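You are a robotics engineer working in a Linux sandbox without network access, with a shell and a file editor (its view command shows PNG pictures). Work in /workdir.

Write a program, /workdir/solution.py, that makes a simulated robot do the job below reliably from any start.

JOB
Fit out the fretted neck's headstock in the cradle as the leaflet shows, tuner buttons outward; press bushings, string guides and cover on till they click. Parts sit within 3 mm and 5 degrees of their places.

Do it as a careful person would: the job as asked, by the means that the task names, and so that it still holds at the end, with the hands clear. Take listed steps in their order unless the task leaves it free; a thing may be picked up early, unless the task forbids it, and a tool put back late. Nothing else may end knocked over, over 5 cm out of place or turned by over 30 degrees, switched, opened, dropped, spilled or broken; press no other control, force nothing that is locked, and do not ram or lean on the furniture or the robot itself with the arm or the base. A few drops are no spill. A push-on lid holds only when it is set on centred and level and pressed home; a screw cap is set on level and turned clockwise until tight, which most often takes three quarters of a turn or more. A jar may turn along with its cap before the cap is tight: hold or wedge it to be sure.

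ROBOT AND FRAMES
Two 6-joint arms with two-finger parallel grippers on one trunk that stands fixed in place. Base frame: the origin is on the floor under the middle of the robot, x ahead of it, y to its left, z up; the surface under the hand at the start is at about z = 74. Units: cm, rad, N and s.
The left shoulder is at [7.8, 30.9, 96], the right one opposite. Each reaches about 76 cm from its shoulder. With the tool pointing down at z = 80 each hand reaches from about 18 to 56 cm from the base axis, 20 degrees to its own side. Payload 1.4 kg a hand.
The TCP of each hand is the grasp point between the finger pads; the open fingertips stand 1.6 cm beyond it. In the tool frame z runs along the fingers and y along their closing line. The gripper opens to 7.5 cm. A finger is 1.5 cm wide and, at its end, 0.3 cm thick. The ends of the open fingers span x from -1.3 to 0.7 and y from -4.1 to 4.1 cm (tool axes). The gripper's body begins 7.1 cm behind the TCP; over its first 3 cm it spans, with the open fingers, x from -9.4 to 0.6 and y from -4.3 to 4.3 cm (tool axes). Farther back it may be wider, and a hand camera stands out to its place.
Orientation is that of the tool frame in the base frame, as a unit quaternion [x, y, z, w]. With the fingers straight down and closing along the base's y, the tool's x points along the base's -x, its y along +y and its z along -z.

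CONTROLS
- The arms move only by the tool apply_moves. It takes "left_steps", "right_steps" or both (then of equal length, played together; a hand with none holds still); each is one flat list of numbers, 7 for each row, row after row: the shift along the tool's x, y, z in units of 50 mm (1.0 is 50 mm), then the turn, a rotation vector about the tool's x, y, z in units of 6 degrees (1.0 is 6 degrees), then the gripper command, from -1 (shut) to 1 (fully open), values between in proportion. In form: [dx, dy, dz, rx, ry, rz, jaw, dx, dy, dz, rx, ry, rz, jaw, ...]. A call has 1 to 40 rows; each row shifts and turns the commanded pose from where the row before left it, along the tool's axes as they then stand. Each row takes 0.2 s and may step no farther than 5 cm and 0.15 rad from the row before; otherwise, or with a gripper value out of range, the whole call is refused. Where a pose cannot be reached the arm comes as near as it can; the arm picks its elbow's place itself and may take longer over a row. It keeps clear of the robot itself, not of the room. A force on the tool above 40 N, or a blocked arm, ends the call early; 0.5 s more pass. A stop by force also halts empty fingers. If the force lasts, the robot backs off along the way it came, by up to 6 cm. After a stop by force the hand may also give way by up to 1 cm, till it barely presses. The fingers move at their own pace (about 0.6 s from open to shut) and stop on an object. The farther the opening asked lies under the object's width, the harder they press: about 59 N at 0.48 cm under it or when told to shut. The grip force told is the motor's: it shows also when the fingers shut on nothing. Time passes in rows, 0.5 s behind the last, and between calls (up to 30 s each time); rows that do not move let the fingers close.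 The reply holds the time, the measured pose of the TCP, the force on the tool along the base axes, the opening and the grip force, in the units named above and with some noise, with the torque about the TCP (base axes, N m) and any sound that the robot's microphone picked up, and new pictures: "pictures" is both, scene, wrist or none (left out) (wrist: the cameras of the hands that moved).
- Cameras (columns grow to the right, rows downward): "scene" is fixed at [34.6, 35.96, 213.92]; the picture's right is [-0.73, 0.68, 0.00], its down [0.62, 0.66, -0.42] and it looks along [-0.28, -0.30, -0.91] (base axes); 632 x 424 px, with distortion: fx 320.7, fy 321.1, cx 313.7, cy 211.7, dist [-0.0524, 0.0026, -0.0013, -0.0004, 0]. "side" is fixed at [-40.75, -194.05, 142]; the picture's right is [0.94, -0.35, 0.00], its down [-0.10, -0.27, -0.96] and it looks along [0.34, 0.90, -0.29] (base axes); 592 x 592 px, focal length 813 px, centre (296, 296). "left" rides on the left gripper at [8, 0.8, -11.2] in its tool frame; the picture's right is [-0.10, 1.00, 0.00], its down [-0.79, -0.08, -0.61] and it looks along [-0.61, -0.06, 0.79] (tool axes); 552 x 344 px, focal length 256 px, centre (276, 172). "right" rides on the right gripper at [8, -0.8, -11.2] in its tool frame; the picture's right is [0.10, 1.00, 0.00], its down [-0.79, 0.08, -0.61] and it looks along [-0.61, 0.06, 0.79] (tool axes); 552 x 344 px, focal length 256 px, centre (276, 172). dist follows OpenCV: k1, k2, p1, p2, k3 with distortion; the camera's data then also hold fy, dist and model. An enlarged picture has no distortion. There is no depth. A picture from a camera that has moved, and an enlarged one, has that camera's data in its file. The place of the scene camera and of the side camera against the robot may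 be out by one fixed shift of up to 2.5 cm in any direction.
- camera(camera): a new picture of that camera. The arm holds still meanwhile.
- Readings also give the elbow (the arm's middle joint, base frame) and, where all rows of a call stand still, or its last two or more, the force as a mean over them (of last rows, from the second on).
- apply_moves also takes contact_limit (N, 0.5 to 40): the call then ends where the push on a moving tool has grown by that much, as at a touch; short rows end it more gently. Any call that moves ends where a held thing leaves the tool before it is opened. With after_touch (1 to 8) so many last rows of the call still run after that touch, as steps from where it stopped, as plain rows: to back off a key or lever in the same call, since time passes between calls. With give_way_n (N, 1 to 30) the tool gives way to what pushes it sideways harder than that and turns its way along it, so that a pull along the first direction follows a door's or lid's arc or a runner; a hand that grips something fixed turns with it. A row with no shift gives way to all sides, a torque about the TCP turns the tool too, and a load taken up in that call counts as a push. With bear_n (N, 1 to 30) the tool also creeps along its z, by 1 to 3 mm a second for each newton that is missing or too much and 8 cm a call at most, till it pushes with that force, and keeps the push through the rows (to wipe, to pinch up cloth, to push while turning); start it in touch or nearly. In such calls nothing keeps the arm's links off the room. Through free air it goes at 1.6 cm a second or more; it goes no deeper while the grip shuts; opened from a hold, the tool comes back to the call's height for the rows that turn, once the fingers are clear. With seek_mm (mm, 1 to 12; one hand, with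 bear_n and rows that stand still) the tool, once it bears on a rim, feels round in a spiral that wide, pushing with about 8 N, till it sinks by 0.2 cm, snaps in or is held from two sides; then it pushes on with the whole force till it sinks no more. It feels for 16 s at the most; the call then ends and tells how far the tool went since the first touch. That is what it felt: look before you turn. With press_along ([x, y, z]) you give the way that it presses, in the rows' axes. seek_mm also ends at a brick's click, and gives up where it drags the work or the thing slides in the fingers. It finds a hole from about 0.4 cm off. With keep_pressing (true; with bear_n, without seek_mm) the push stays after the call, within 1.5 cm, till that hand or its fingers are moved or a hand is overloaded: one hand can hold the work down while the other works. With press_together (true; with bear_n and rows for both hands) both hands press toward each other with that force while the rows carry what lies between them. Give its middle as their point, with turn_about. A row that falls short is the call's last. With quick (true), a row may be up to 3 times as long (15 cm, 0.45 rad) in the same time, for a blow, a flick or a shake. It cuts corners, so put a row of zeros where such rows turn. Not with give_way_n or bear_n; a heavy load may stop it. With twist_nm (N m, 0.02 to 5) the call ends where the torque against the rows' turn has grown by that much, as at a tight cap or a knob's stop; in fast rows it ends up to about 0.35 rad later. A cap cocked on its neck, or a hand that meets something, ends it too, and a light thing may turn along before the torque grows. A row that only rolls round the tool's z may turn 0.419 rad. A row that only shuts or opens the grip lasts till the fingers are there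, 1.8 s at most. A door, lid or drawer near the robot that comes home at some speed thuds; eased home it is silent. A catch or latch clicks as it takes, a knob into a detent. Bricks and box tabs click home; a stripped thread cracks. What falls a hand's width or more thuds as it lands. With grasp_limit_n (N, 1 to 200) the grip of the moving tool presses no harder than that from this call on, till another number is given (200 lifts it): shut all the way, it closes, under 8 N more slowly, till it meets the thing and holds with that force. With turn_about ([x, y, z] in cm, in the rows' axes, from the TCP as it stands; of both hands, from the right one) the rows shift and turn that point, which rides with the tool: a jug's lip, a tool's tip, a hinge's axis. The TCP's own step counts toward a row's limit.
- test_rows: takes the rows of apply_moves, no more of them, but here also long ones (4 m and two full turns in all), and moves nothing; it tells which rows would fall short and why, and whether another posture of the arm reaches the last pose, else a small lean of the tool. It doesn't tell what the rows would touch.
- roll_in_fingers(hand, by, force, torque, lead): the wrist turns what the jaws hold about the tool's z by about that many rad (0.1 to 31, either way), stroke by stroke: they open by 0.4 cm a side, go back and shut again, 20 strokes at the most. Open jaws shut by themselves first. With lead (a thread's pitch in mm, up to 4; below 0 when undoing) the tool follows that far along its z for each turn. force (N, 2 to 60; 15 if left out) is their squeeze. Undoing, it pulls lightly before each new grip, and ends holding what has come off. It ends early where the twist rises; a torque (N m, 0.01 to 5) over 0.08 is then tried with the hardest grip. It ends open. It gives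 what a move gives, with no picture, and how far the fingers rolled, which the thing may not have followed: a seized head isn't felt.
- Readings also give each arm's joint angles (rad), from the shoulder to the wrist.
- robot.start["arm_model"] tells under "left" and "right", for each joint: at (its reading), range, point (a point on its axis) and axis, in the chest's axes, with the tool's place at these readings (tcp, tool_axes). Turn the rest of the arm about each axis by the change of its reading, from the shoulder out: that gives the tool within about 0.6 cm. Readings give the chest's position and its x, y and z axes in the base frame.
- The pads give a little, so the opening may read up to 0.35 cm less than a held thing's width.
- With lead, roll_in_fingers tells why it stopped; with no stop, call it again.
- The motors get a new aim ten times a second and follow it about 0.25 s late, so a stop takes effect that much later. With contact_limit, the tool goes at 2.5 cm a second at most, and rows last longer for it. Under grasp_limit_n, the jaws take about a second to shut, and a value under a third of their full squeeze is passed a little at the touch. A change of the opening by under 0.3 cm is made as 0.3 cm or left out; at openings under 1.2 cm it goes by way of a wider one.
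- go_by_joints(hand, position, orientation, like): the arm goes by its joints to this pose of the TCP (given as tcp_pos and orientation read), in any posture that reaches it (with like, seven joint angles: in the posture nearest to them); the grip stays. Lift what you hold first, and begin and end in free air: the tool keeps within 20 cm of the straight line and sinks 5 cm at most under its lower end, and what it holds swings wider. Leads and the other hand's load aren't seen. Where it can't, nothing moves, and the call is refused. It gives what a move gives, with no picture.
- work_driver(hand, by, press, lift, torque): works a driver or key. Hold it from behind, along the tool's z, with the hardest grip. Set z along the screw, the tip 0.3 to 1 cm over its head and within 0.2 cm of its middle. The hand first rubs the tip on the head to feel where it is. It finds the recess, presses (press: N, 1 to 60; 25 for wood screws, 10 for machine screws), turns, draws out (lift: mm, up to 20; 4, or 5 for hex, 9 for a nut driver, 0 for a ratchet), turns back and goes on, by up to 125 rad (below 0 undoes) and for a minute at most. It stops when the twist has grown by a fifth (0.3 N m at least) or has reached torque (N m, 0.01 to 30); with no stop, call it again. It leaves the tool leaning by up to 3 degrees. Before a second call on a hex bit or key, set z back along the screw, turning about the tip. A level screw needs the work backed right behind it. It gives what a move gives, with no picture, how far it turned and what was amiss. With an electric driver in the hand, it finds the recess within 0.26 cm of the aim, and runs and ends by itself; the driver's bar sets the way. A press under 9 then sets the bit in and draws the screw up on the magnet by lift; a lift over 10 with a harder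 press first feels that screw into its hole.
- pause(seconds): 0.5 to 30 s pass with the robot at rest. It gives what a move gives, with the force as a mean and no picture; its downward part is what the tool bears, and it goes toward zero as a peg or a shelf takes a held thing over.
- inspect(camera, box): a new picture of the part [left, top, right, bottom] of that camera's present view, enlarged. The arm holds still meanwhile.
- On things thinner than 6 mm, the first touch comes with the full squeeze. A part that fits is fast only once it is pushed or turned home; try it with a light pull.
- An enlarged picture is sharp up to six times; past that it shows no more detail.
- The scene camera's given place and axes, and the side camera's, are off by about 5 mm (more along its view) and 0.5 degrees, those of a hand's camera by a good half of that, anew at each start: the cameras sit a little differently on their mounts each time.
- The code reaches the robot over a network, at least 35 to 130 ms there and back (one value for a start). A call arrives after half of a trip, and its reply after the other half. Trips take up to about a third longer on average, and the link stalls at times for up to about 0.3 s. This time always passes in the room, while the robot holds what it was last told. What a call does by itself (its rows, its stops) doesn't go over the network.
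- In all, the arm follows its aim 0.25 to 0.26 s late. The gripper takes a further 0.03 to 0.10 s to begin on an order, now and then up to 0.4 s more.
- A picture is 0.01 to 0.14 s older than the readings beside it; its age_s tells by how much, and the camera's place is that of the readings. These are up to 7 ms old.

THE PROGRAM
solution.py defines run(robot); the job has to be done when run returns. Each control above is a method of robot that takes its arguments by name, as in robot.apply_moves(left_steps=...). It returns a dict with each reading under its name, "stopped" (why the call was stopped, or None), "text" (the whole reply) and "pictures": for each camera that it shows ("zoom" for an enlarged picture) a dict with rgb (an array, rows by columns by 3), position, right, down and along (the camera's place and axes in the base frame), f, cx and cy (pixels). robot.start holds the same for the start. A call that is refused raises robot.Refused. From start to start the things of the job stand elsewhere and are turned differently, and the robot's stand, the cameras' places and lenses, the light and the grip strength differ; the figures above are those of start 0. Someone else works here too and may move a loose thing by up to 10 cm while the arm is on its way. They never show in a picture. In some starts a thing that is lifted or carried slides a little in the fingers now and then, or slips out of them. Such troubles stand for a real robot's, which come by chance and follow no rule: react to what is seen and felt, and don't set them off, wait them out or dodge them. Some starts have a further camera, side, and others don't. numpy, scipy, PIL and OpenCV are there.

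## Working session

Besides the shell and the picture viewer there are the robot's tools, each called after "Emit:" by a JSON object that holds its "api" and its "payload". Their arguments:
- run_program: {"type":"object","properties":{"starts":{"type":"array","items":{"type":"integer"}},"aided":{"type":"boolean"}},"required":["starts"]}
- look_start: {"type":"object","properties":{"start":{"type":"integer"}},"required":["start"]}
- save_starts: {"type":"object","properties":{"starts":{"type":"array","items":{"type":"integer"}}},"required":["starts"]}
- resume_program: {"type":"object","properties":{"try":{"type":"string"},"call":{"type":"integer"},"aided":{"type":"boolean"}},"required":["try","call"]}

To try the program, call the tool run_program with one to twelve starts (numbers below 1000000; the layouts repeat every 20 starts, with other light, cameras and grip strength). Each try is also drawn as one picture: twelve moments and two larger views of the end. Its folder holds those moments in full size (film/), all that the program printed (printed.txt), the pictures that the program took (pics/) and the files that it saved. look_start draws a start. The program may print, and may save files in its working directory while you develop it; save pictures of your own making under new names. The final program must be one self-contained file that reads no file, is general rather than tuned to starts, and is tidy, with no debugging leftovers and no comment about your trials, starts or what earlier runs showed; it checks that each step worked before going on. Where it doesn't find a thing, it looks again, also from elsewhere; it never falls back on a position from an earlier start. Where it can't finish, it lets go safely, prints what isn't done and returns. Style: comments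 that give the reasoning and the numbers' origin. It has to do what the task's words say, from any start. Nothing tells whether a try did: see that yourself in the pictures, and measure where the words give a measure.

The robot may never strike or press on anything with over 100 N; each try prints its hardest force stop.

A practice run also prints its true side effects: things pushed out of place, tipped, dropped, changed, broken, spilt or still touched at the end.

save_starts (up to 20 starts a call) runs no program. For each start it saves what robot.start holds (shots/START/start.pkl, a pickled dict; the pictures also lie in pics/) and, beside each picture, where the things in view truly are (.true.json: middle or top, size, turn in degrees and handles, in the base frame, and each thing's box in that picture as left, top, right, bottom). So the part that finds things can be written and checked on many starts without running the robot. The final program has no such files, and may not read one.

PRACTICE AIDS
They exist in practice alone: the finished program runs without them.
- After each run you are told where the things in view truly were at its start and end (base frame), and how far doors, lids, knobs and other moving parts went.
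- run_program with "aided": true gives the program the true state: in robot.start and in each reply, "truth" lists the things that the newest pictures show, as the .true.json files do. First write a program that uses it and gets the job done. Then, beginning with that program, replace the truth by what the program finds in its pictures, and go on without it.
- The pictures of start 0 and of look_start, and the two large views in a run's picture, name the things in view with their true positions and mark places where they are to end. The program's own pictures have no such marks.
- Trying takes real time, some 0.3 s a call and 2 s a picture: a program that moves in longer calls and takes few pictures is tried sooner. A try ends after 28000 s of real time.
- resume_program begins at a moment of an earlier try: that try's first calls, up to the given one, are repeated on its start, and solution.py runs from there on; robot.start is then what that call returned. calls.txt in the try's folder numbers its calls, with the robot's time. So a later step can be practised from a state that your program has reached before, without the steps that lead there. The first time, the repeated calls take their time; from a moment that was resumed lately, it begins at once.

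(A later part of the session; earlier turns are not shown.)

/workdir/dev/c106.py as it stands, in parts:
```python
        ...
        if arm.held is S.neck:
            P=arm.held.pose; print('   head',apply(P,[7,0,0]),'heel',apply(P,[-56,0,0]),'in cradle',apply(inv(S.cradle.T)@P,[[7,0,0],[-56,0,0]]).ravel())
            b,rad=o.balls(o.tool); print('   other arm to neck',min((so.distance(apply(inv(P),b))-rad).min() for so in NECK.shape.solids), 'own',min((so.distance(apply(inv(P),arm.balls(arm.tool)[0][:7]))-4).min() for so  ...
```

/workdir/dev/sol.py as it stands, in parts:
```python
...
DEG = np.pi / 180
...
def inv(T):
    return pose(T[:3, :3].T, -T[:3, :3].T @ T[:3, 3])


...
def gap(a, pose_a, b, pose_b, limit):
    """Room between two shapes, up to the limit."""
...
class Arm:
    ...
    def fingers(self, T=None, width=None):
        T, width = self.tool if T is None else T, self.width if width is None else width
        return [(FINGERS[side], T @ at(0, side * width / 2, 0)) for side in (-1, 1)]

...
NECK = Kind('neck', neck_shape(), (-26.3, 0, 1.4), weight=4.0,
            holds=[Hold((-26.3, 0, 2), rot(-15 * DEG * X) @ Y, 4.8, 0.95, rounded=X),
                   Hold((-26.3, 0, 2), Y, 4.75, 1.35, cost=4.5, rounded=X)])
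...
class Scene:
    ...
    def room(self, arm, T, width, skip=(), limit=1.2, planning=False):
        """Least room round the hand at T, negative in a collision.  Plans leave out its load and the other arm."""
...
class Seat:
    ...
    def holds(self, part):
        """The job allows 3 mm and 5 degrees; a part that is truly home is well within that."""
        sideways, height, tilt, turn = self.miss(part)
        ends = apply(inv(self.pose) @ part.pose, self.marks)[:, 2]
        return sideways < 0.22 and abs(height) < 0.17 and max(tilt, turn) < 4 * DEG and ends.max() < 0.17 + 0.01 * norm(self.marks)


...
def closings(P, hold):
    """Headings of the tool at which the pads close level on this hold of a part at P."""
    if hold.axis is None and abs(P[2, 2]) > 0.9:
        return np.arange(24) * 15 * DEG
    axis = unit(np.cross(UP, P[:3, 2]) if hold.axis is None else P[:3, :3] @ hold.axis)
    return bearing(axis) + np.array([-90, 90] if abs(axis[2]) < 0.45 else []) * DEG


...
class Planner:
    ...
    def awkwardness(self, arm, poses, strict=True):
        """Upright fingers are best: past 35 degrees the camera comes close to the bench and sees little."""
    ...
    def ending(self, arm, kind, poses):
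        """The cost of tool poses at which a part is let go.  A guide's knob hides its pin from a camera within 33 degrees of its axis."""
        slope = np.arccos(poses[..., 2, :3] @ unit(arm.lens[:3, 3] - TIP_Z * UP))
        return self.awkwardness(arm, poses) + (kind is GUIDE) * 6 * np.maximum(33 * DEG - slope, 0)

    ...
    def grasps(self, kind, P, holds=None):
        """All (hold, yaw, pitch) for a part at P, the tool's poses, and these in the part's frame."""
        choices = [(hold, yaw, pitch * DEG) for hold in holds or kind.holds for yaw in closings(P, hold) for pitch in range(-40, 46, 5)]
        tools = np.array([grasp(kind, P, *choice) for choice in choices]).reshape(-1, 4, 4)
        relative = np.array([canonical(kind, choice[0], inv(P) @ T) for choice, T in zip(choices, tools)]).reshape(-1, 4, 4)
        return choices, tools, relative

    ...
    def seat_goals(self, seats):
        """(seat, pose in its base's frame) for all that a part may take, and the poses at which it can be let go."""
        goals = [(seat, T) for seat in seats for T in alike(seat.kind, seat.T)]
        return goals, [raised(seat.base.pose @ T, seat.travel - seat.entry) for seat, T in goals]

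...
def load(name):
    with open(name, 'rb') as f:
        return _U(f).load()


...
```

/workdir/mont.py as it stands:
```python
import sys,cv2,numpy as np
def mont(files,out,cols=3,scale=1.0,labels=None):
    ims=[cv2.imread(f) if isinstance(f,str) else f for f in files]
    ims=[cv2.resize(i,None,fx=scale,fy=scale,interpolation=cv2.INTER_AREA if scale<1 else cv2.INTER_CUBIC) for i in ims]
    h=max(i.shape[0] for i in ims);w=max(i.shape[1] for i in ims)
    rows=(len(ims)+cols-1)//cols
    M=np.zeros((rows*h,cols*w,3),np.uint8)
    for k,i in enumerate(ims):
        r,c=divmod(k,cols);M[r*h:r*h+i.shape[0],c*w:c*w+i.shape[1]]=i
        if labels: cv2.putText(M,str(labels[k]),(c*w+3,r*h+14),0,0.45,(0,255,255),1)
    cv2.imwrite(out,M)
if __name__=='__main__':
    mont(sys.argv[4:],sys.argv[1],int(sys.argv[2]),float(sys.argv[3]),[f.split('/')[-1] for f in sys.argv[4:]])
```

View /tmp/m.jpg

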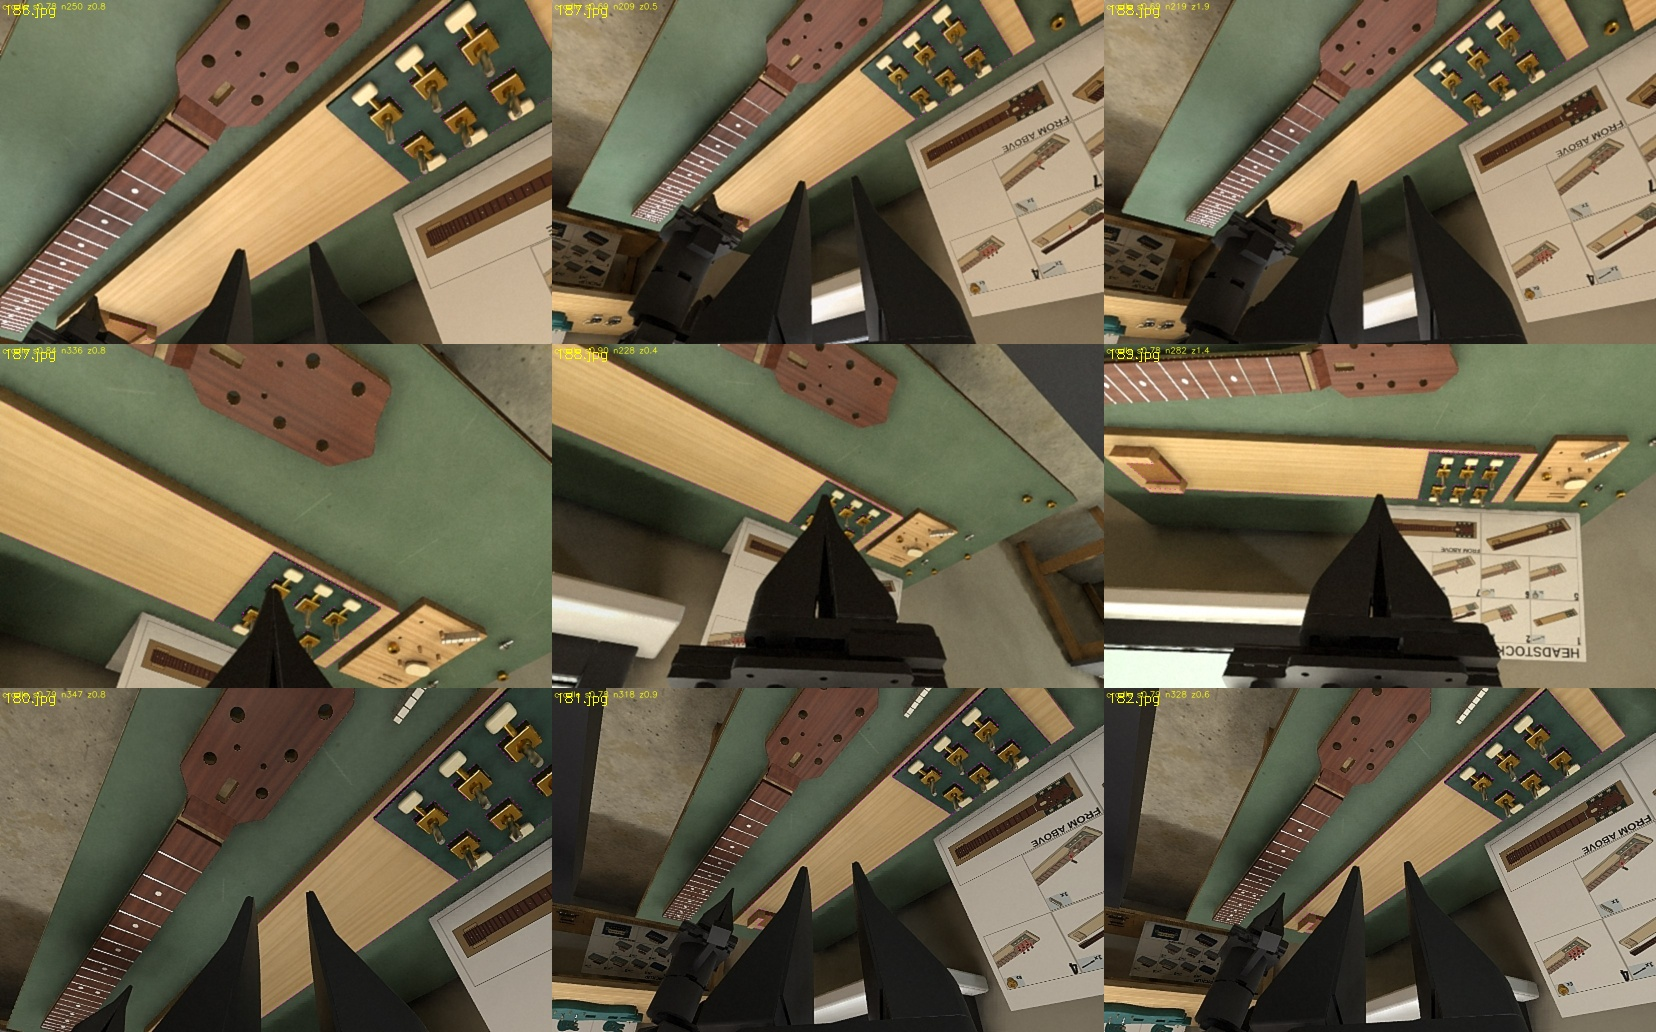

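```bash
cd /workdir && python3 mont.py /tmp/m.jpg 3 0.5 runs/029_start2005/ov/{172,173,174}.jpg runs/029_start2001/ov/{204,207,208}.jpg runs/029_start2004/ov/{204,205,206}.jpg; cat src/8_plan.py
```

```text
# --------------------------------------------------------------------------------- planning

class Seat:
    """Where a part belongs: T in the frame of its base.

    travel: how far above this the part first engages.  entry: how deep it must be in to be let go.
    marks: the points of the part that have to be lined up, and within: how closely."""

    def __init__(self, kind, base, T, travel, entry, marks=((0, 0),), within=0.035, clicks=False):
        self.kind, self.base, self.T, self.travel, self.entry = kind, base, T, travel, entry
        self.marks, self.within, self.clicks = level(marks, 0), within, clicks
        self.part, self.clicked, self.presses, self.done = None, False, 0, False

    @property
    def pose(self):
        return self.base.pose @ self.T

    def miss(self, part):
        """How far the part is off: sideways, in height, in tilt and in turn."""
        T = inv(self.pose) @ part.pose
        turn = abs(np.angle(np.exp(1j * self.kind.turns * bearing(T[:, 0])))) / max(self.kind.turns, 1)
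        return norm(T[:2, 3]), T[2, 3], angle(T[:3, 2], UP), turn

    def holds(self, part):
        """The job allows 3 mm and 5 degrees; a part that is truly home is well within that."""
        sideways, height, tilt, turn = self.miss(part)
        ends = apply(inv(self.pose) @ part.pose, self.marks)[:, 2]
        return sideways < 0.22 and abs(height) < 0.17 and max(tilt, turn) < 4 * DEG and ends.max() < 0.17 + 0.01 * norm(self.marks)


def alike(kind, T):
    """The poses that look the same as T.  A round part that lies keeps its y axis level."""
    count = kind.turns or (24 if abs(T[2, 2]) > 0.99 else 2)
    return [T @ at(0, 0, 0, 2 * np.pi * i / count) for i in range(count)]


def twins(kind, poses):
    """These poses and, if the part looks the same so, the same ones turned by half a turn."""
    return poses if kind.turns == 1 else np.concatenate([poses, poses @ at(0, 0, 0, np.pi)])


def closings(P, hold):
    """Headings of the tool at which the pads close level on this hold of a part at P."""
    if hold.axis is None and abs(P[2, 2]) > 0.9:
        return np.arange(24) * 15 * DEG
    axis = unit(np.cross(UP, P[:3, 2]) if hold.axis is None else P[:3, :3] @ hold.axis)
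    return bearing(axis) + np.array([-90, 90] if abs(axis[2]) < 0.45 else []) * DEG


def tip_corner(R):
    """The lowest point of the fingertips, between the fingers, in the tool's frame."""
    return np.array([np.interp(R[2, 0], (-0.08, 0.08), (TIP_FRONT, TIP_BACK)), 0, TIP_Z])


def grasp(kind, P, hold, yaw, pitch):
    """The tool's pose for this hold.  Leaning fingers take the part near their lowest corner."""
    R, point = tool_axes(yaw, pitch), apply(P, hold.point)
    if kind is NECK:                                  # the pads meet it as the hold says, however it is tilted
        axis = P[:3, :3] @ hold.axis
        R = swing(axis * [1, 1, 0], axis) @ R
    depth = min(hold.depth, point[2] - apply(P, kind.shape.corners)[:, 2].min() - 0.08)
    corner = tip_corner(R)
    x = (TIP_FRONT + TIP_BACK) / 2 + 0.3 * np.clip(pitch / (35 * DEG), -1, 1)
    return pose(R, point - R @ [x, 0, TIP_Z + (depth - R[2, 0] * (x - corner[0])) / R[2, 2]])


def canonical(kind, hold, G):
    """The tool's pose in a part's frame; a round part is spun so that the closing line is along y."""
    return G if kind.turns or hold.rough else at(0, 0, 0, np.pi / 2 - bearing(G[:, 1 if hold.axis is None else 0])) @ G


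# falls: the part is let go in a pose that it may not keep.
Way = collections.namedtuple('Way', 'cost part arm hold yaw pitch opening goal falls', defaults=[False])


class Planner:
    """Chooses the arm, the grasp and the goal for a part, by way of the bench if it must be taken anew."""

    REGRASP = 4.0                                     # on the scale of Arm.strain, where 1 is a slightly awkward pose
    CLEAR, GRAZING = 0.02, -0.15                      # least room round the fingers: as a rule, and as a last resort

    def __init__(self, scene):
        self.scene, self.rooms, self.failures = scene, {}, []
        self.least_room = self.CLEAR

    def shun(self):
        """Notes that the last errand came to nothing, so that the next try is made otherwise."""
        self.failures += filter(None, [self.scene.errand])

    def awkwardness(self, arm, poses, strict=True):
        """Upright fingers are best: past 35 degrees the camera comes close to the bench and sees little."""
        lean = np.arccos(np.clip(-poses[..., 2, 2], -1, 1))
        cost = arm.strain(poses, 0.1 if strict else 0.03) + 1.8 * lean ** 2 + 25 * np.maximum(lean - 36 * DEG, 0)
        for T in (T for other, T in self.failures if other is arm):           # within some 3 cm and 20 degrees
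            turn = np.sum((poses[..., :3, :3] - T[:3, :3]) ** 2, (-1, -2)) / 2
            cost += 3 * np.exp(-np.sum((poses[..., :2, 3] - T[:2, 3]) ** 2, -1) / 9 - turn / 0.12)
        return np.where(lean < (56 if strict else 62) * DEG, cost + 8 * abs(poses[..., 2, 1]), np.inf)

    def ending(self, arm, kind, poses):
        """The cost of tool poses at which a part is let go.  A guide's knob hides its pin from a camera within 33 degrees of its axis."""
        slope = np.arccos(poses[..., 2, :3] @ unit(arm.lens[:3, 3] - TIP_Z * UP))
        return self.awkwardness(arm, poses) + (kind is GUIDE) * 6 * np.maximum(33 * DEG - slope, 0)

    def crowding(self, arm, T, width, part, P=None):
        """A cost for little room round the fingers, or for the trunk in the camera's way.  The part counts only if it lies at P."""
        key = (arm.side, round(width, 2), P is None, T.round(2).tobytes())
        if key not in self.rooms:
            room = self.scene.room(arm, T, width, skip=[part], limit=0.45, planning=True)
            for shape, F in arm.fingers(T, width) if P is not None else []:
                room = gap(shape, F, part.shape, P, room)
            blind = TRUNK.solids[0].hides(apply(raised(T, 4), [arm.lens[:3, 3]]), T[:3, 3], 0.5)[0]
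            self.rooms[key] = 8 * (0.45 - room) + 6 * blind if room > self.least_room else np.inf
        return self.rooms[key]

    def grasps(self, kind, P, holds=None):
        """All (hold, yaw, pitch) for a part at P, the tool's poses, and these in the part's frame."""
        choices = [(hold, yaw, pitch * DEG) for hold in holds or kind.holds for yaw in closings(P, hold) for pitch in range(-40, 46, 5)]
        tools = np.array([grasp(kind, P, *choice) for choice in choices]).reshape(-1, 4, 4)
        relative = np.array([canonical(kind, choice[0], inv(P) @ T) for choice, T in zip(choices, tools)]).reshape(-1, 4, 4)
        return choices, tools, relative

    def cheapest(self, part, P, goals, extra=0.0, holds=None):
        """The best clear way from P to one of the goal poses (where the part is let go; each may cost extra), or None."""
        choices, tools, relative = self.grasps(part.kind, P, holds)
        if not choices:
            return None
        ends, holding = np.array(goals) @ relative[:, None], np.array([choice[0].cost for choice in choices])
        costs = np.array([(self.awkwardness(arm, tools) + holding)[:, None] + self.ending(arm, part.kind, ends) + extra
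                          for arm in self.scene.arms])
        best, found = Way(np.inf, *[None] * 7), 0
        for a, i, j in zip(*np.unravel_index(np.argsort(costs, axis=None), costs.shape)):
            if costs[a, i, j] >= best.cost or found > 30:
                break
            arm, hold = self.scene.arms[a], choices[i][0]
            cost, opening = min((self.crowding(arm, tools[i], hold.width + play, part, P), hold.width + play) for play in (1.0, 0.5))
            # Shut, the fingers must not have caught anything else, such as a peg that the part lies against.
            if cost < np.inf and self.crowding(arm, tools[i], hold.width - 0.3, part) < np.inf:
                cost += costs[a, i, j] + self.crowding(arm, ends[i, j], hold.width + 0.6, part) / 2
                found += cost < np.inf
                if cost < best.cost:
                    best = Way(cost, part, arm, *choices[i], opening, j)
        return best if best.cost < np.inf else None

    def free_places(self, part):
        """A few points on the open bench that both arms reach, far from everything else."""
        scene = self.scene
        grid = np.mgrid[BENCH_X[0]:BENCH_X[1] - 5:1.5, BOARD_HALF + 4:BENCH_Y[1] - 5:1.5].reshape(2, -1).T
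        points = apply(scene.cradle.T, level(grid, 0))
        points = points[np.max([norm(points[:, :2] - arm.foot[:2], axis=1) for arm in scene.arms], 0) < 62]
        room = np.full(len(points), 7.0)
        for thing in scene.things:
            if thing is not part:
                local = apply(inv(thing.pose), points + UP)
                room = np.min([room] + [solid.distance(local) for solid in thing.shape.solids], 0)
        score = room - 0.08 * np.max([norm(points[:, :2] - arm.foot[:2], axis=1) for arm in scene.arms], 0)
        score[room < part.shape.radius + 1] = -np.inf
        places = []
        while len(places) < 4 and score.max() > -np.inf:
            places.append(points[score.argmax()])
            score[norm(points - places[-1], axis=1) < 7] = -np.inf
        return places

    def spots(self, part, step):
        """Frames on the free places, turned all round in steps of so many degrees."""
        spots = np.array([at(*place, yaw * DEG) for place in self.free_places(part) for yaw in range(0, 360, step)])
        if not len(spots):
            raise Setback('no room on the bench')
        return spots

    def stopovers(self, part):
        """Poses on the open bench (rests x spots) that the part can be laid down in."""
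        if part is self.scene.neck:
            return self.scene.berth[None, None]
        return self.spots(part, 20) @ np.array(part.kind.rests)[:, None]

    def seat_goals(self, seats):
        """(seat, pose in its base's frame) for all that a part may take, and the poses at which it can be let go."""
        goals = [(seat, T) for seat in seats for T in alike(seat.kind, seat.T)]
        return goals, [raised(seat.base.pose @ T, seat.travel - seat.entry) for seat, T in goals]

    def plan(self, parts, seats):
        """The next move as a Way whose goal is (seat, pose), or (None, pose) for a stop on the bench."""
        kind, (goals, poses) = parts[0].kind, self.seat_goals(seats)
        for least_room in (self.CLEAR, self.GRAZING):
            self.rooms, self.least_room = {}, least_room
            ways = [way._replace(goal=goals[way.goal]) for part in parts if (way := self.cheapest(part, part.pose, poses))]
            if kind.rests and not any(way.cost < self.REGRASP + 4 for way in ways):
                ways += [way for part in parts for way in self.detours(part, poses)]
                for remedy in (self.righting, self.moving, self.clearing):
                    ways = ways or list(filter(None, map(remedy, parts)))
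            if ways:
                return min(ways, key=lambda way: way.cost)
        raise Setback(f'no grasp for a {kind.name}')

    def detours(self, part, finals):
        """Good ways to poses on the bench from which the part can then go to its seat, with the cost of both moves."""
        kind = part.kind
        for rank, stops in enumerate(self.stopovers(part)):
            choices, tools, relative = self.grasps(kind, stops[0])
            tools, ends = (stops @ inv(stops[0]))[:, None] @ tools, np.array(finals) @ relative[:, None]
            goals, onward = twins(kind, stops), np.full(len(stops), np.inf)
            for arm in self.scene.arms:
                lasts = [hold.cost + costs.min() + self.crowding(arm, poses[costs.argmin()], hold.width + 0.6, part) / 2
                         if costs.min() < np.inf else np.inf for (hold, *_), poses, costs in zip(choices, ends, self.ending(arm, kind, ends))]
                onward = np.minimum(onward, (self.awkwardness(arm, tools) + lasts).min(1))
            for _ in range(4):                        # that estimate leaves out the room for the fingers at the stop
                way = self.cheapest(part, part.pose, goals, np.resize(onward, len(goals)))
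                if way is None:
                    break
                i = way.goal % len(stops)
                further = self.cheapest(part, stops[i], finals)
                if further:
                    yield way._replace(cost=way.cost - onward[i] + self.REGRASP + further.cost + 0.2 * rank, goal=(None, goals[way.goal]))
                    if further.cost < onward[i] + 4:
                        break
                onward[i] = np.inf

    def righting(self, part):
        """A way to turn an overturned part as far toward upright as a hand can, some 80 degrees, and let it fall the rest."""
        kind, up = part.kind, part.pose[2, :3]
        tilt = angle(up, UP)
        if tilt < (45 if kind.turns else 120) * DEG:  # a round part can be fitted from where it lies on its side
            return None
        axes = [Y] if not kind.turns else [X, Y] if tilt > 170 * DEG else [unit(np.cross(up, UP))]
        tips = np.array([kind.set_down(rot(axis * max(tilt - turn * DEG, 0))) for axis in axes for turn in range(65, 86, 5)])
        goals = twins(kind, (self.spots(part, 40)[:, None] @ tips).reshape(-1, 4, 4))
        way = self.cheapest(part, part.pose, goals, 40 * np.arccos(goals[:, 2, 2]) + 6 * (goals[:, 2] @ [*kind.balance, 1] - BENCH_Z))
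        return way and way._replace(goal=(None, goals[way.goal]), falls=True)

    def moving(self, part):
        """A way to lay a part on the open bench, where the hand has more freedom."""
        goals = twins(part.kind, self.stopovers(part).reshape(-1, 4, 4))
        way = self.cheapest(part, part.pose, goals, np.arccos(goals[:, 2, 2]))
        return way and way._replace(goal=(None, goals[way.goal]))

    def clearing(self, part):
        """A way to take a part that lies against something however the fingers fit, and lay it in the open as it is."""
        P, corners, holds = part.pose, apply(part.pose, part.shape.corners), []
        for yaw in np.arange(0, 180, 12) * DEG:
            axis, across = rot(yaw * UP)[:, :2].T
            extent = (corners - part.place) @ axis
            for shift in (-0.35, 0, 0.35):
                point = part.place + (extent.min() + extent.max()) / 2 * axis + shift * across
                holds.append(Hold(apply(inv(P), point), axis @ P[:3, :3], np.ptp(extent), 0.4, 2 * abs(shift), rough=True))
        goals = [at(*place, turn * DEG) @ part.kind.set_down(P[:3, :3]) for place in self.free_places(part) for turn in (-45, 0, 45)]
        way = self.cheapest(part, P, goals, holds=holds) if goals else None
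        return way and way._replace(goal=(None, goals[way.goal]), falls=True)

    def placing(self, arm, poses):
        """Which of these poses the part in the hand is best let go at.  It never sits quite as planned, so the limits are wider."""
        tools = np.array(poses) @ inv(arm.held.T)
        costs = self.awkwardness(arm, tools, strict=False)
        for i in np.argsort(costs)[:40]:
            room = self.scene.room(arm, tools[i], arm.width + 0.6, limit=0.45, planning=True)
            costs[i] += 4 * (0.45 - room) - 100 if room > -0.12 else np.inf
        if costs.min() > 0:
            raise Setback(f'the {arm.held.kind.name} cannot be set down as it is held')
        return costs.argmin()

    def pressing(self, part, point, opening, favourite):
        """An arm and the tool's axes for bearing down with the fingertips on this point."""
        self.rooms, self.least_room = {}, self.CLEAR
        axes = [tool_axes(yaw * DEG, pitch * DEG) for yaw in range(-120, 121, 10) for pitch in range(5, 46, 5)]
        tools = np.array([pose(R, point - R @ tip_corner(R)) for R in axes])
        best = (np.inf,)
        for arm in self.scene.arms:
            costs = self.awkwardness(arm, tools)
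            costs += 0.5 * np.array([norm(unrot(R.T @ arm.tool[:3, :3])) for R in axes]) if arm is favourite else 2.5
            for i in np.argsort(costs)[:25]:
                if costs[i] < best[0]:
                    best = min(best, (costs[i] + self.crowding(arm, raised(tools[i], 0.2), opening, part), arm.side, i))
        if best[0] == np.inf:
            raise Setback(f'no way to press on the {part.kind.name}')
        return self.scene.arms[best[1] == 'right'], axes[best[2]]
```

View /tmp/m.jpg

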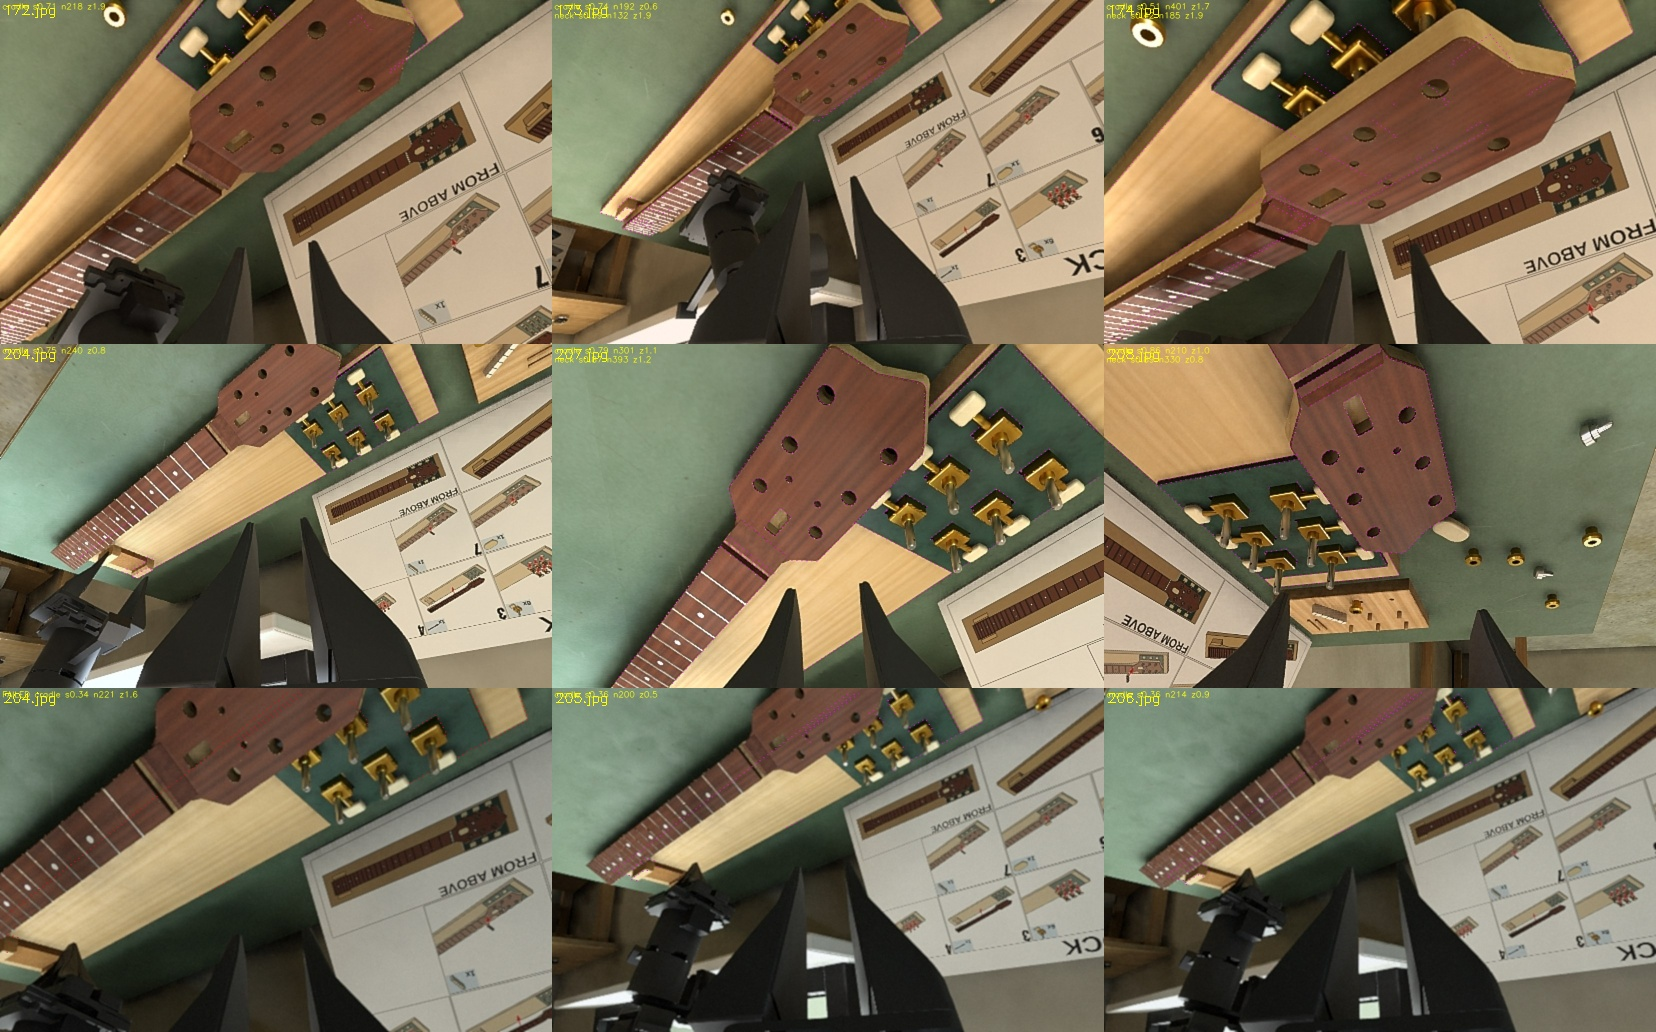

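```bash
cd /workdir && cat src/9a_hands.py; ls runs/029_start2001/ck | tail -3
```

```text
# --------------------------------------------------------------------------------- handling

def slip(part, shift, turn):
    """Covariance for a held part that has slid between the pads, which keep it from moving across them."""
    hold = part.hold
    spin = scatter(np.eye(4), hold.point, np.r_[0, 0, 0, turn * hold.rounded])
    turn = turn * min(1, 5 / part.shape.radius)
    return scatter(part.T, hold.point, [shift, shift / 5, shift, turn / 3, turn, turn / 3]) + spin


def withdrawn(T, part, width, spare):
    """The tool drawn up from T till both fingertips are that far above the part; the fingers stay in their planes."""
    lowest = apply(T, tip_corner(T))[2] - abs(T[2, 1]) * width / 2
    way = UP - T[2, 1] * T[:3, 1]
    return pose(T[:3, :3], T[:3, 3] + way / way[2] * (apply(part.pose, part.shape.corners)[:, 2].max() + spare - lowest))


class Hands:
    """Takes parts up, sets them down, and fits and presses them under the eyes of both cameras."""

    def __init__(self, scene, survey, planner):
        self.scene, self.survey, self.planner = scene, survey, planner

    # --- taking and leaving

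    def pick(self, way):
        scene, arm, part, hold = self.scene, way.arm, way.part, way.hold

        def target():
            yaws = closings(part.pose, hold)
            if not len(yaws):
                raise Setback(f'the {part.kind.name} lies otherwise than it seemed')
            return grasp(part.kind, part.pose, hold, yaws[np.cos(yaws - way.yaw).argmax()], way.pitch)
        arm.grip(way.opening)
        scene.travel(arm, withdrawn(target(), part, way.opening, 3))
        self.survey.confirm(arm, part, closely=True)
        arm.move(withdrawn(target(), part, way.opening, 0.4), within=0.2)
        self.survey.confirm(arm, part)
        arm.move(target(), free=False)
        for attempt in range(4):
            self.survey.confirm(arm, part)
            pads = apply(inv(target()) @ part.pose, [hold.point])
            miss = (apply(target(), pads) - apply(arm.tool, pads))[0]
            if abs(miss[2]) < max(0.3 * hold.depth, 0.09) * (1 + attempt / 3) and norm(miss[:2]) < 0.14 * (1 + attempt / 3):
                break
            if norm(miss) > 0.8 or attempt == 3:
                raise Setback(f'the fingers did not get round the {part.kind.name}', part.place)
            arm.creep(lambda: arm.correction(target(), pads), pads, 0.1)
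        if part is scene.neck and part.pose[2, 3] < BENCH_Z + 0.3:
            scene.berth = part.pose
        arm.grip(0)
        if not (0.1 if hold.rough else hold.width - 0.55) < arm.width < hold.width + 0.35:
            arm.grip(way.opening)
            raise Setback(f'the fingers missed the {part.kind.name}', part.place)
        # The pads have centred the part and squared it up.
        T = inv(arm.tool) @ part.pose
        axis, onto = (T[:3, 2], [1, 0, 1]) if hold.axis is None else (T[:3, :3] @ hold.axis, [0, 1, 0])
        R = swing(axis, axis * onto) @ T[:3, :3]
        T = inv(canonical(part.kind, hold, inv(pose(R, apply(T, hold.point) * [1, 0, 1] - R @ hold.point))))
        part.hold, arm.held = hold, part
        part.put(T, np.zeros((6, 6)), arm)
        part.loosen(slip(part, 0.15, 5 * DEG))
        arm.move(raised(arm.tool, 1.5), pace=0.5, free=False)
        if not hold.rough:
            self.check_held(arm)

    def check_held(self, arm, views=()):
        """Measures how the part sits in the fingers.  Returns whether every picture showed it."""
        scene, part = self.scene, arm.held
        if not views and part is scene.neck:
            views = [scene.watching(scene.other(arm), apply(part.pose, UP), 10)]
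        views = views or [scene.picture(arm, part.place, part.shape.radius + 1)]
        part.loosen(slip(part, 0.04, 2 * DEG))
        if any(fit.count and (fit.support < 0.45 or fit.surprise > 4) for fit in (scene.fit(view, part) for view in views)):
            self.follow_slide(part, views)
        seen = [scene.measure(view, part) for view in views]
        if seen[0] is False or part is scene.neck and False in seen:
            raise Setback(f'the {part.kind.name} is not in the fingers as it was', part.place)
        return all(seen)

    def follow_slide(self, part, views):
        """Tries the ways in which a part can slide and swing between the pads, and takes one that fits clearly better."""
        scene, T, P = self.scene, part.T, self.scene.belief.P
        point, down = apply(T, part.hold.point), unit(-part.holder.tool[2, :3] * [1, 0, 1])
        swings = [rot(turn * DEG * min(1, 5 / part.shape.radius) * Y) for turn in (0, -9, 9, -18, 18)]
        tries = [(pose(R, point + slide * down - R @ point) @ T, 1) for slide in np.arange(-1, 6) * 0.3 for R in swings] + [(T, 3)]
        best = scene.support(views, part) + 0.17, T, P            # chance alone gains up to 0.13
        for part.T, wide in tries:
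            scene.belief.P = P.copy()
            part.loosen(slip(part, 0.14 * wide, 5 * DEG * wide))
            best = max(best, (scene.support(views, part), part.T, scene.belief.P), key=lambda entry: entry[0])
        _, part.T, scene.belief.P = best

    def let_go(self, arm, base=None):
        """Opens the fingers as far as their room allows, and lifts them clear of the part."""
        part, arm.held = arm.held, None
        narrow, wide = (self.scene.room(arm, arm.tool, arm.width + play, [part], 0.4, planning=True) for play in (0.8, 1.5))
        T = inv(base.pose) @ part.pose if base else part.pose
        part.put(T, doubt(T, np.zeros(3), 0.1, 0.15, *[4 * DEG / max(part.shape.radius, 2)] * 2), base)
        arm.grip(arm.width + (1.5 if wide > narrow - 0.03 else 0.8))
        arm.move(withdrawn(arm.tool, part, arm.width, 1.5), pace=0.7, free=False)

    def put_down(self, arm, P):
        """Sets the held part on the bench at P.  Returns False if it had slipped, and so may lie any way."""
        part, sure = arm.held, True
        self.scene.travel(arm, raised(P, 2.0) @ inv(part.T), within=0.3)
        try:
            self.check_held(arm)
        except Setback:                               # however it sits in the fingers, it has to be set down
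            sure = False
        try:
            arm.move(raised(P, 0.35) @ inv(part.T), pace=0.5, within=0.2)
            arm.push(arm.toward(raised(arm.tool, P[2, 3] - part.pose[2, 3] - 0.25)), 0.5, apply(part.T, part.kind.balance))
        except Halt:                                  # it hangs lower than it seemed, and has met the bench
            sure = False
        P = pose(P[:3, :3], np.r_[part.pose[:2, 3], P[2, 3]])
        self.let_go(arm)
        part.put(P, doubt(P, part.kind.balance, 0.3, 0.04, 2 * DEG, 5 * DEG))
        return sure

    def abandon(self, arm):
        """Lets go of a part that can't be laid down well: over the open bench if possible, as low as it will go."""
        scene, part = self.scene, arm.held
        for place in self.planner.free_places(part):
            if scene.reach(arm, at(*place - part.place + 5 * UP) @ arm.tool):
                break
        drop = next(h for h in np.arange(0, 60, 0.2) if scene.room(arm, raised(arm.tool, -h), arm.width) < 0.3)
        with contextlib.suppress(Halt):
            arm.move(raised(arm.tool, -drop), pace=0.4, free=False)
        self.let_go(arm)

    # --- fitting

    def watch(self, worker, T, marks, spent=()):
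        """Brings the other hand's camera to where it sees these points from a second side, with the worker's tool at T.

        Returns its line of sight; those that are spent have been tried and are avoided."""
        scene, point = self.scene, marks.mean(0)
        arm = scene.other(worker)
        poses, costs = scene.viewpoints(arm, point, (25, 30, 36, 43), range(-25, 66, 10))
        poses, costs = np.concatenate([poses, [arm.tool]]), np.r_[0.5 * costs + 1, 0 if scene.in_sight(arm, point) else np.inf]
        eyes = (poses @ arm.lens)[:, :3, 3]
        distance = norm(point - eyes, axis=1)
        rays = (point - eyes) / distance[:, None]
        parallax = np.arccos(abs(rays @ unit(point - worker.camera[:3, 3])))
        costs += 6 * np.maximum(60 * DEG - parallax, 0) + 3 * abs(np.arccos(-rays[:, 2]) - 55 * DEG) + 0.08 * distance
        costs += sum(4 * (rays @ ray > np.cos(15 * DEG)) for ray in spent)
        screens = worker.fingers(T) + [(HAND_BODY, T), (ROOM, scene.cradle.T)]
        screens += [(t.shape, t.pose) for t in scene.parts if t is not worker.held and 1 < norm((t.place - point)[:2]) < 9]
        for mark in marks:
            hidden = np.zeros(len(eyes), bool)
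            for shape, T in screens:
                local, eye = apply(inv(T), eyes), apply(inv(T), mark)
                for solid in shape.solids:
                    hidden |= solid.hides(local, eye, -0.05)
            costs += 6 * hidden / len(marks)
        scene.go_best([(arm, poses, costs)], make_way=False)
        return unit(point - arm.camera[:3, 3])

    def view_seat(self, arm, worker, seat, part):
        """A picture of a part and its seat, in which the base and the parts already on it have been measured."""
        scene = self.scene
        middle, radius = (apply(seat.pose, seat.travel * UP) + apply(part.pose, UP)) / 2, max(2.6, part.shape.radius + 0.5)
        if part is scene.neck:
            middle, radius = (part.place, 12) if arm is worker else (middle, 6.5)
        view = scene.picture(arm, middle, radius)
        scene.anchor(view, seat.base)
        for other in scene.parts:
            if other is not part and other.holder and norm((other.place - middle)[:2]) < radius - 1:
                scene.measure(view, other)
        return view

    def observe(self, worker, seat):
        """Both cameras measure the held part against its seat.  Returns whether both saw it."""
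        return self.check_held(worker, [self.view_seat(arm, worker, seat, worker.held) for arm in (worker, self.scene.other(worker))])

    def aim(self, arm, target, marks, within, look):
        """Lines the tool up so that the shoulder alone, turning on, takes it to target().

        The joints stick and slip by millimetres; with one joint moving, that can't put the tool off sideways."""
        def wanted():
            change = arm.correction(target(), marks())
            slope = -arm.motion(marks())[:, 2, 1].mean()
            change[1] -= np.clip(change[1], 0.1 / slope, 0.7 / slope)
            return change
        for attempt in range(5):
            look()
            if not arm.creep(wanted, marks(), within * (1 + 0.25 * attempt)):
                return

    def insert(self, arm, seat, goal):
        """Brings the held part into its seat and lets it go; goal is its pose on the seat's base."""
        scene, part = self.scene, arm.held
        marks = lambda: apply(part.T, seat.marks)
        above = lambda height: raised(seat.base.pose @ goal, height) @ inv(part.T)
        height, home = lambda: seat.miss(part)[1], seat.travel - seat.entry
        look = lambda: self.observe(arm, seat)

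        def push(change, force, wiggle):              # at the pads, since the neck would tip between them
            arm.push(change, force, apply(part.T, part.hold.point), wiggle)
            look()
        corners = part.shape.corners
        foot = min(norm(corners[corners[:, 2] < 0.3, :2], axis=1).max(), 1.5)
        sights = lathe(*[(foot, z) for z in (0.1, 0.35, 0.6, 0.85)], sides=4)
        clicks, spent = arm.clicks, []
        ledge = seat.travel                           # the height at which the part is next likely to catch
        scene.travel(arm, above(ledge + 1.3), within=0.4)
        for attempt in range(6):
            for _ in range(3 if attempt in (0, 2, 4) and ledge == seat.travel else 0):
                spent.append(self.watch(arm, above(ledge + 0.2), apply(above(ledge + 0.2) @ part.T, sights), spent))
                if look():
                    break
            arm.move(above(ledge + 0.35), pace=0.5, within=0.2, free=ledge == seat.travel)
            self.aim(arm, lambda: above(ledge - 0.03), marks, seat.within, look)
            for wiggle in (0, 0.008, 0.016):
                if height() > ledge - 0.15:
                    push(arm.correction(above(ledge - 0.3), marks()) * [0, 1, 0, 0, 0, 0], 2.0, wiggle)
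            wiggle, passed = 0.0, height() <= ledge - 0.15
            while passed and height() > home + 0.06 and wiggle < 0.02:
                before = height()
                push(arm.toward(above(max(before - 0.9, -0.1))), 4.0, wiggle)
                wiggle += 0.008 * (height() > before - 0.1)
            if height() < min(home + 0.25, seat.travel - 0.15):
                break
            ledge = height() if passed else ledge
            arm.move(raised(arm.tool, 0.7 if ledge == seat.travel else 0.3), pace=0.5, free=False)
        else:
            raise Setback(f'the {part.kind.name} did not go in')
        for _ in range(4 * (part.kind is NUT)):       # its slot is open at the ends, so that nothing centres it
            if arm.creep(lambda: arm.correction(above(height()), marks()) * [0, 0, 0, 1, 1, 1], marks(), 0.07):
                look()
        seat.part, seat.clicked, seat.presses = part, arm.clicks > clicks, 0
        self.let_go(arm, seat.base)

    def press(self, seat, favourite):
        """Bears down on a part that stands in its seat, harder and harder, till it clicks.  Returns the arm."""
        scene, part = self.scene, seat.part
        top = part.shape.corners[:, 2].max() * UP
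        opening = 2 * POST_RADIUS + 0.25 if part.kind is BUSHING else 0.3          # astride the post
        arm, R = self.planner.pressing(part, apply(seat.pose, top), opening, favourite)
        corner, clicks = tip_corner(R), arm.clicks
        above = lambda height: pose(R, apply(part.pose, top) + height * UP - R @ corner)
        miss = lambda: apply(part.pose, top) - apply(arm.tool, corner)
        post = max(seat.travel - seat.miss(part)[1] - top[2], 0.0)
        brim = 0.7 * part.shape.corners[:, 1].max()   # from farther out the fingertips would slip off
        arm.grip(opening)
        scene.travel(arm, above(post + 1.2), within=0.4)
        self.watch(arm, above(post + 0.2), apply(part.pose, ring(0.6, top[2] - 0.3, sides=8)))

        def look():
            scene.measure(scene.picture(arm, apply(arm.tool, corner), 2.6), Fingers(arm))
            scene.measure(self.view_seat(arm, arm, seat, part), part)
        for eye in scene.arms:
            scene.measure(self.view_seat(eye, arm, seat, part), part)
        arm.move(above(post + 0.35), pace=0.5, within=0.2)
        self.aim(arm, lambda: above(post), lambda: [corner], 0.06, look)
        arm.push(arm.correction(above(post - 0.2), [corner]) * [0, 1, 0, 0, 0, 0], 1.0, corner)
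        if miss()[2] < -0.15:
            arm.push(arm.toward(raised(arm.tool, miss()[2] - 0.2)), 2.0, corner)
        with contextlib.suppress(Halt):               # at some 30 N the robot counts the arm as blocked
            for force in (14, 20, 25, 30, 35):
                if arm.clicks == clicks and norm(miss()[:2]) < brim:
                    seat.presses += force == 20
                    arm.bear(force, corner)
        arm.relax()
        seat.clicked = arm.clicks > clicks
        arm.move(raised(arm.tool, 3), pace=0.7, free=False)
        return arm
0673.pkl
0681.pkl
0689.pkl
```

```bash
cd /workdir/dev && cat > /tmp/x.py <<'E'
from data import *
import sol
from sol import *
np.set_printoptions(precision=2, suppress=True, linewidth=170)
J=load('/workdir/runs/029_start2001/ck/0689.pkl')
n=J.scene.neck; P=n.pose
print(P, 'roll', np.degrees(np.arcsin(P[2,1])), 'pitch', np.degrees(np.arcsin(P[2,0])))
print('in cradle', inv(J.scene.cradle.T)@P)
pl=J.planner
for hold in NECK.holds:
    print('hold', closings(P,hold)/DEG, P[:3,:3]@hold.axis)
ch,tools,rel=pl.grasps(NECK,P)
seats=[s for s in J.seats if s.kind is NECK]
goals,poses=pl.seat_goals(seats)
for c,T,r in zip(ch,tools,rel):
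    for arm in J.scene.arms[1:]:
        a=pl.awkwardness(arm,T[None])[0]; e=pl.ending(arm,NECK,(poses[0]@r)[None])[0]
        if np.isfinite(a):
            print(NECK.holds.index(c[0]),round(c[1]/DEG),round(c[2]/DEG),arm.side,'%.1f %.1f'%(a,e),'room %.2f %.2f'%(J.scene.room(arm,T,c[0].width+.5,skip=[n],limit=1,planning=True),J.scene.room(arm,poses[0]@r,c[0].width+.6,skip=[n],limit=1,planning=True)), 'self %.2f'%min(gap(s,F,n.shape,P,1) for s,F in arm.fingers(T,c[0].width+1)))
E
python3 - < /tmp/x.py; grep -n "def neck_shape" -A32 ../src/2_shapes.py; grep -nE "^(BOARD|PLATE|NECK|SADDLE|POST|HEAD|FRET|BENCH)" ../src/2_shapes.py
```

```text
[[-0.04 -0.92 -0.4  49.35]
 [ 1.   -0.03 -0.02  3.3 ]
 [ 0.   -0.4   0.92 75.61]
 [ 0.    0.    0.    1.  ]] roll -23.53047558045662 pitch 0.28234322603004564
in cradle [[ 1.   -0.01 -0.01 -4.15]
 [ 0.02  0.92  0.4   9.01]
 [ 0.   -0.4   0.92  1.6 ]
 [ 0.    0.    0.    1.  ]]
hold [] [-0.78 -0.03 -0.62]
hold [-268.01  -88.01] [-0.92 -0.03 -0.4 ]
1 -268 -40 right 8.8 inf room -0.64 0.77 self 0.46
1 -268 -35 right 6.8 inf room 0.22 1.00 self 0.46
1 -268 -30 right 4.9 inf room 0.95 1.00 self 0.46
1 -268 -25 right 4.1 inf room 0.95 1.00 self 0.46
1 -268 -20 right 4.0 inf room 0.95 1.00 self 0.47
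1 -268 -15 right 3.8 inf room 0.95 0.85 self 0.47
1 -268 -10 right 3.8 inf room 0.95 0.26 self 0.47
1 -268 -5 right 3.7 inf room 0.95 -0.30 self 0.47
1 -268 0 right 3.7 inf room 0.95 -0.82 self 0.47
1 -268 5 right 3.7 inf room 0.95 -1.29 self 0.48
1 -268 10 right 3.7 inf room 0.95 -1.72 self 0.48
1 -268 15 right 3.8 inf room 0.95 -2.11 self 0.48
1 -268 20 right 4.0 inf room 0.95 -2.46 self 0.48
1 -268 25 right 4.1 inf room 0.95 -2.76 self 0.49
1 -268 30 right 5.0 inf room 0.95 -2.93 self 0.49
1 -268 35 right 6.9 inf room 0.95 -2.94 self 0.49
1 -268 40 right 8.9 inf room 0.95 -2.95 self 0.50
1 -268 45 right 11.1 inf room 0.95 -2.96 self 0.50
1 -88 -40 right 8.9 inf room -0.64 -0.11 self 0.50
1 -88 -35 right 6.9 inf room 0.22 -1.47 self 0.49
1 -88 -30 right 5.1 inf room 0.95 -2.70 self 0.49
1 -88 -25 right 4.4 inf room 0.95 -2.98 self 0.49
1 -88 -20 right 4.5 inf room 0.95 -2.98 self 0.48
1 -88 -15 right 4.7 inf room 0.95 -2.98 self 0.48
1 -88 -10 right 5.0 inf room 0.95 -2.97 self 0.48
1 -88 -5 right 5.4 inf room 0.95 -2.84 self 0.48
1 -88 0 right 5.7 inf room 0.95 -2.59 self 0.47
1 -88 5 right 5.9 inf room 0.95 -2.26 self 0.47
1 -88 10 right 5.8 inf room 0.95 -1.88 self 0.47
1 -88 15 right 5.6 inf room 0.95 -1.44 self 0.47
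1 -88 20 right 5.4 inf room 0.95 -0.95 self 0.47
1 -88 25 right 5.3 inf room 0.95 -0.39 self 0.46
1 -88 30 right 6.0 inf room 0.95 0.22 self 0.46
1 -88 35 right 7.9 inf room 0.95 0.60 self 0.46
176:def neck_shape():
177-    across, (back, front) = span(0, NECK_HALF), span(SLOT_X, SLOT_HALF)
178-    board = [(back, NECK_HALF), (HEEL_X, HEEL_HALF), (HEEL_X, -HEEL_HALF), (back, -NECK_HALF)]
179-    solids = [np.vstack([level(HEAD_OUTLINE, 0), level(HEAD_OUTLINE, HEAD_TOP)]),
180-              np.vstack([box((front, RAMP_FOOT), across, (0, HEAD_TOP)), oblong((front, RAMP_KNEE), across, RAMP_TOP)]),
181-              box((back, front), across, (0, SLOT_FLOOR)),
182-              np.vstack([level(board, 0.8), level(board, FRETBOARD_TOP)]),
183-              box((HEEL_X, HEEL_X + 8), span(0, HEEL_HALF - 0.1), (0, 0.8))]
184-    creases = [loop(ring(HOLE_RADIUS, HEAD_TOP, x, y)) for x, y in POSTS]
185-    creases += [loop(ring(GUIDE_HOLE, HEAD_TOP, GUIDE_X, y, 16)) for y in span(0, GUIDE_Y)]
186-    creases += [loop(oblong(span(RECESS_X, RECESS_HALF_X), span(0, RECESS_HALF_Y), HEAD_TOP)),
187-                line(level(HEAD_OUTLINE, HEAD_TOP)), loop(level(board, FRETBOARD_TOP)),
188-                loop(oblong((front, RAMP_KNEE), across, RAMP_TOP))]
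189-    creases += [line([(x, -NECK_HALF, z), (x, NECK_HALF, z)])
190-                for x, z in ((back, SLOT_FLOOR), (front, SLOT_FLOOR), (RAMP_FOOT, HEAD_TOP))]
191-    return Shape(map(Solid, solids), creases)
192-
193-
194-COLLAR_RADIUS, COLLAR_TOP, POST_RADIUS, POST_KNEE, POST_TIP, POST_TOP = 0.46, 1.53, 0.29, 3.51, 0.22, 3.77
195-SHAFT_RADIUS, SHAFT_Z, BUTTON_HALF, BUTTON_NEAR, BUTTON_FAR, BUTTON_THICK = 0.19, 0.79, 0.9, 2.2, 3.39, 0.28
196-
197-
198-def tuner_shape():
199-    """A machine head: origin under the post, button toward +y."""
200-    shaft = lathe((SHAFT_RADIUS, TUNER_HALF - 0.05), (SHAFT_RADIUS, BUTTON_NEAR + 0.1), sides=12)
201-    return Shape([
202-        Solid(box(span(0, TUNER_HALF), span(0, TUNER_HALF), (0, TUNER_HEIGHT), 0.12), 'gold'),
203-        Solid(lathe((COLLAR_RADIUS, TUNER_HEIGHT - 0.05), (COLLAR_RADIUS, COLLAR_TOP - 0.1),
204-                    (POST_RADIUS, COLLAR_TOP), sides=16), 'gold'),
205-        Solid(lathe((POST_RADIUS, COLLAR_TOP - 0.05), (POST_RADIUS, POST_KNEE), (POST_TIP, POST_TOP)), 'steel'),
206-        Solid(shaft[:, [0, 2, 1]] + SHAFT_Z * UP, 'gold'),
207-        Solid(box(span(0, BUTTON_HALF), (BUTTON_NEAR, BUTTON_FAR), span(SHAFT_Z, BUTTON_THICK), 0.25), 'pale')])
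208-
116:BENCH_Z = 74.0
118:POSTS = [(i * PITCH, j * ROW) for j in (-1, 1) for i in (-1, 0, 1)]
120:BOARD_TOP, BOARD_HALF, BOARD_END, BOARD_LENGTH = 1.97, 6.62, 9.69, 69.05
121:PLATE_TOP, PLATE_BACK, PLATE_FRONT, PLATE_HALF, POCKET_HALF = 2.33, -6.78, 7.18, 6.18, 1.08
122:SADDLE_BACK, SADDLE_FRONT, SADDLE_GAP, SADDLE_HALF, SADDLE_TOP = -55.36, -49.3, 2.77, 4.61, 4.37
166:HEAD_TOP, HOLE_RADIUS = 1.36, 0.5
171:FRETBOARD_TOP, NECK_HALF, HEEL_X, HEEL_HALF = 2.41, 2.13, -56.25, 2.81
172:HEAD_OUTLINE = [(-7.51, 2.31), (-5.64, 4.00), (5.89, 3.68), (6.50, 0.99), (7.86, -1.20),
277:BENCH_X, BENCH_Y = (-62.0, 33.0), (-10.8, 25.8)       # the part of the top that is open from above
```

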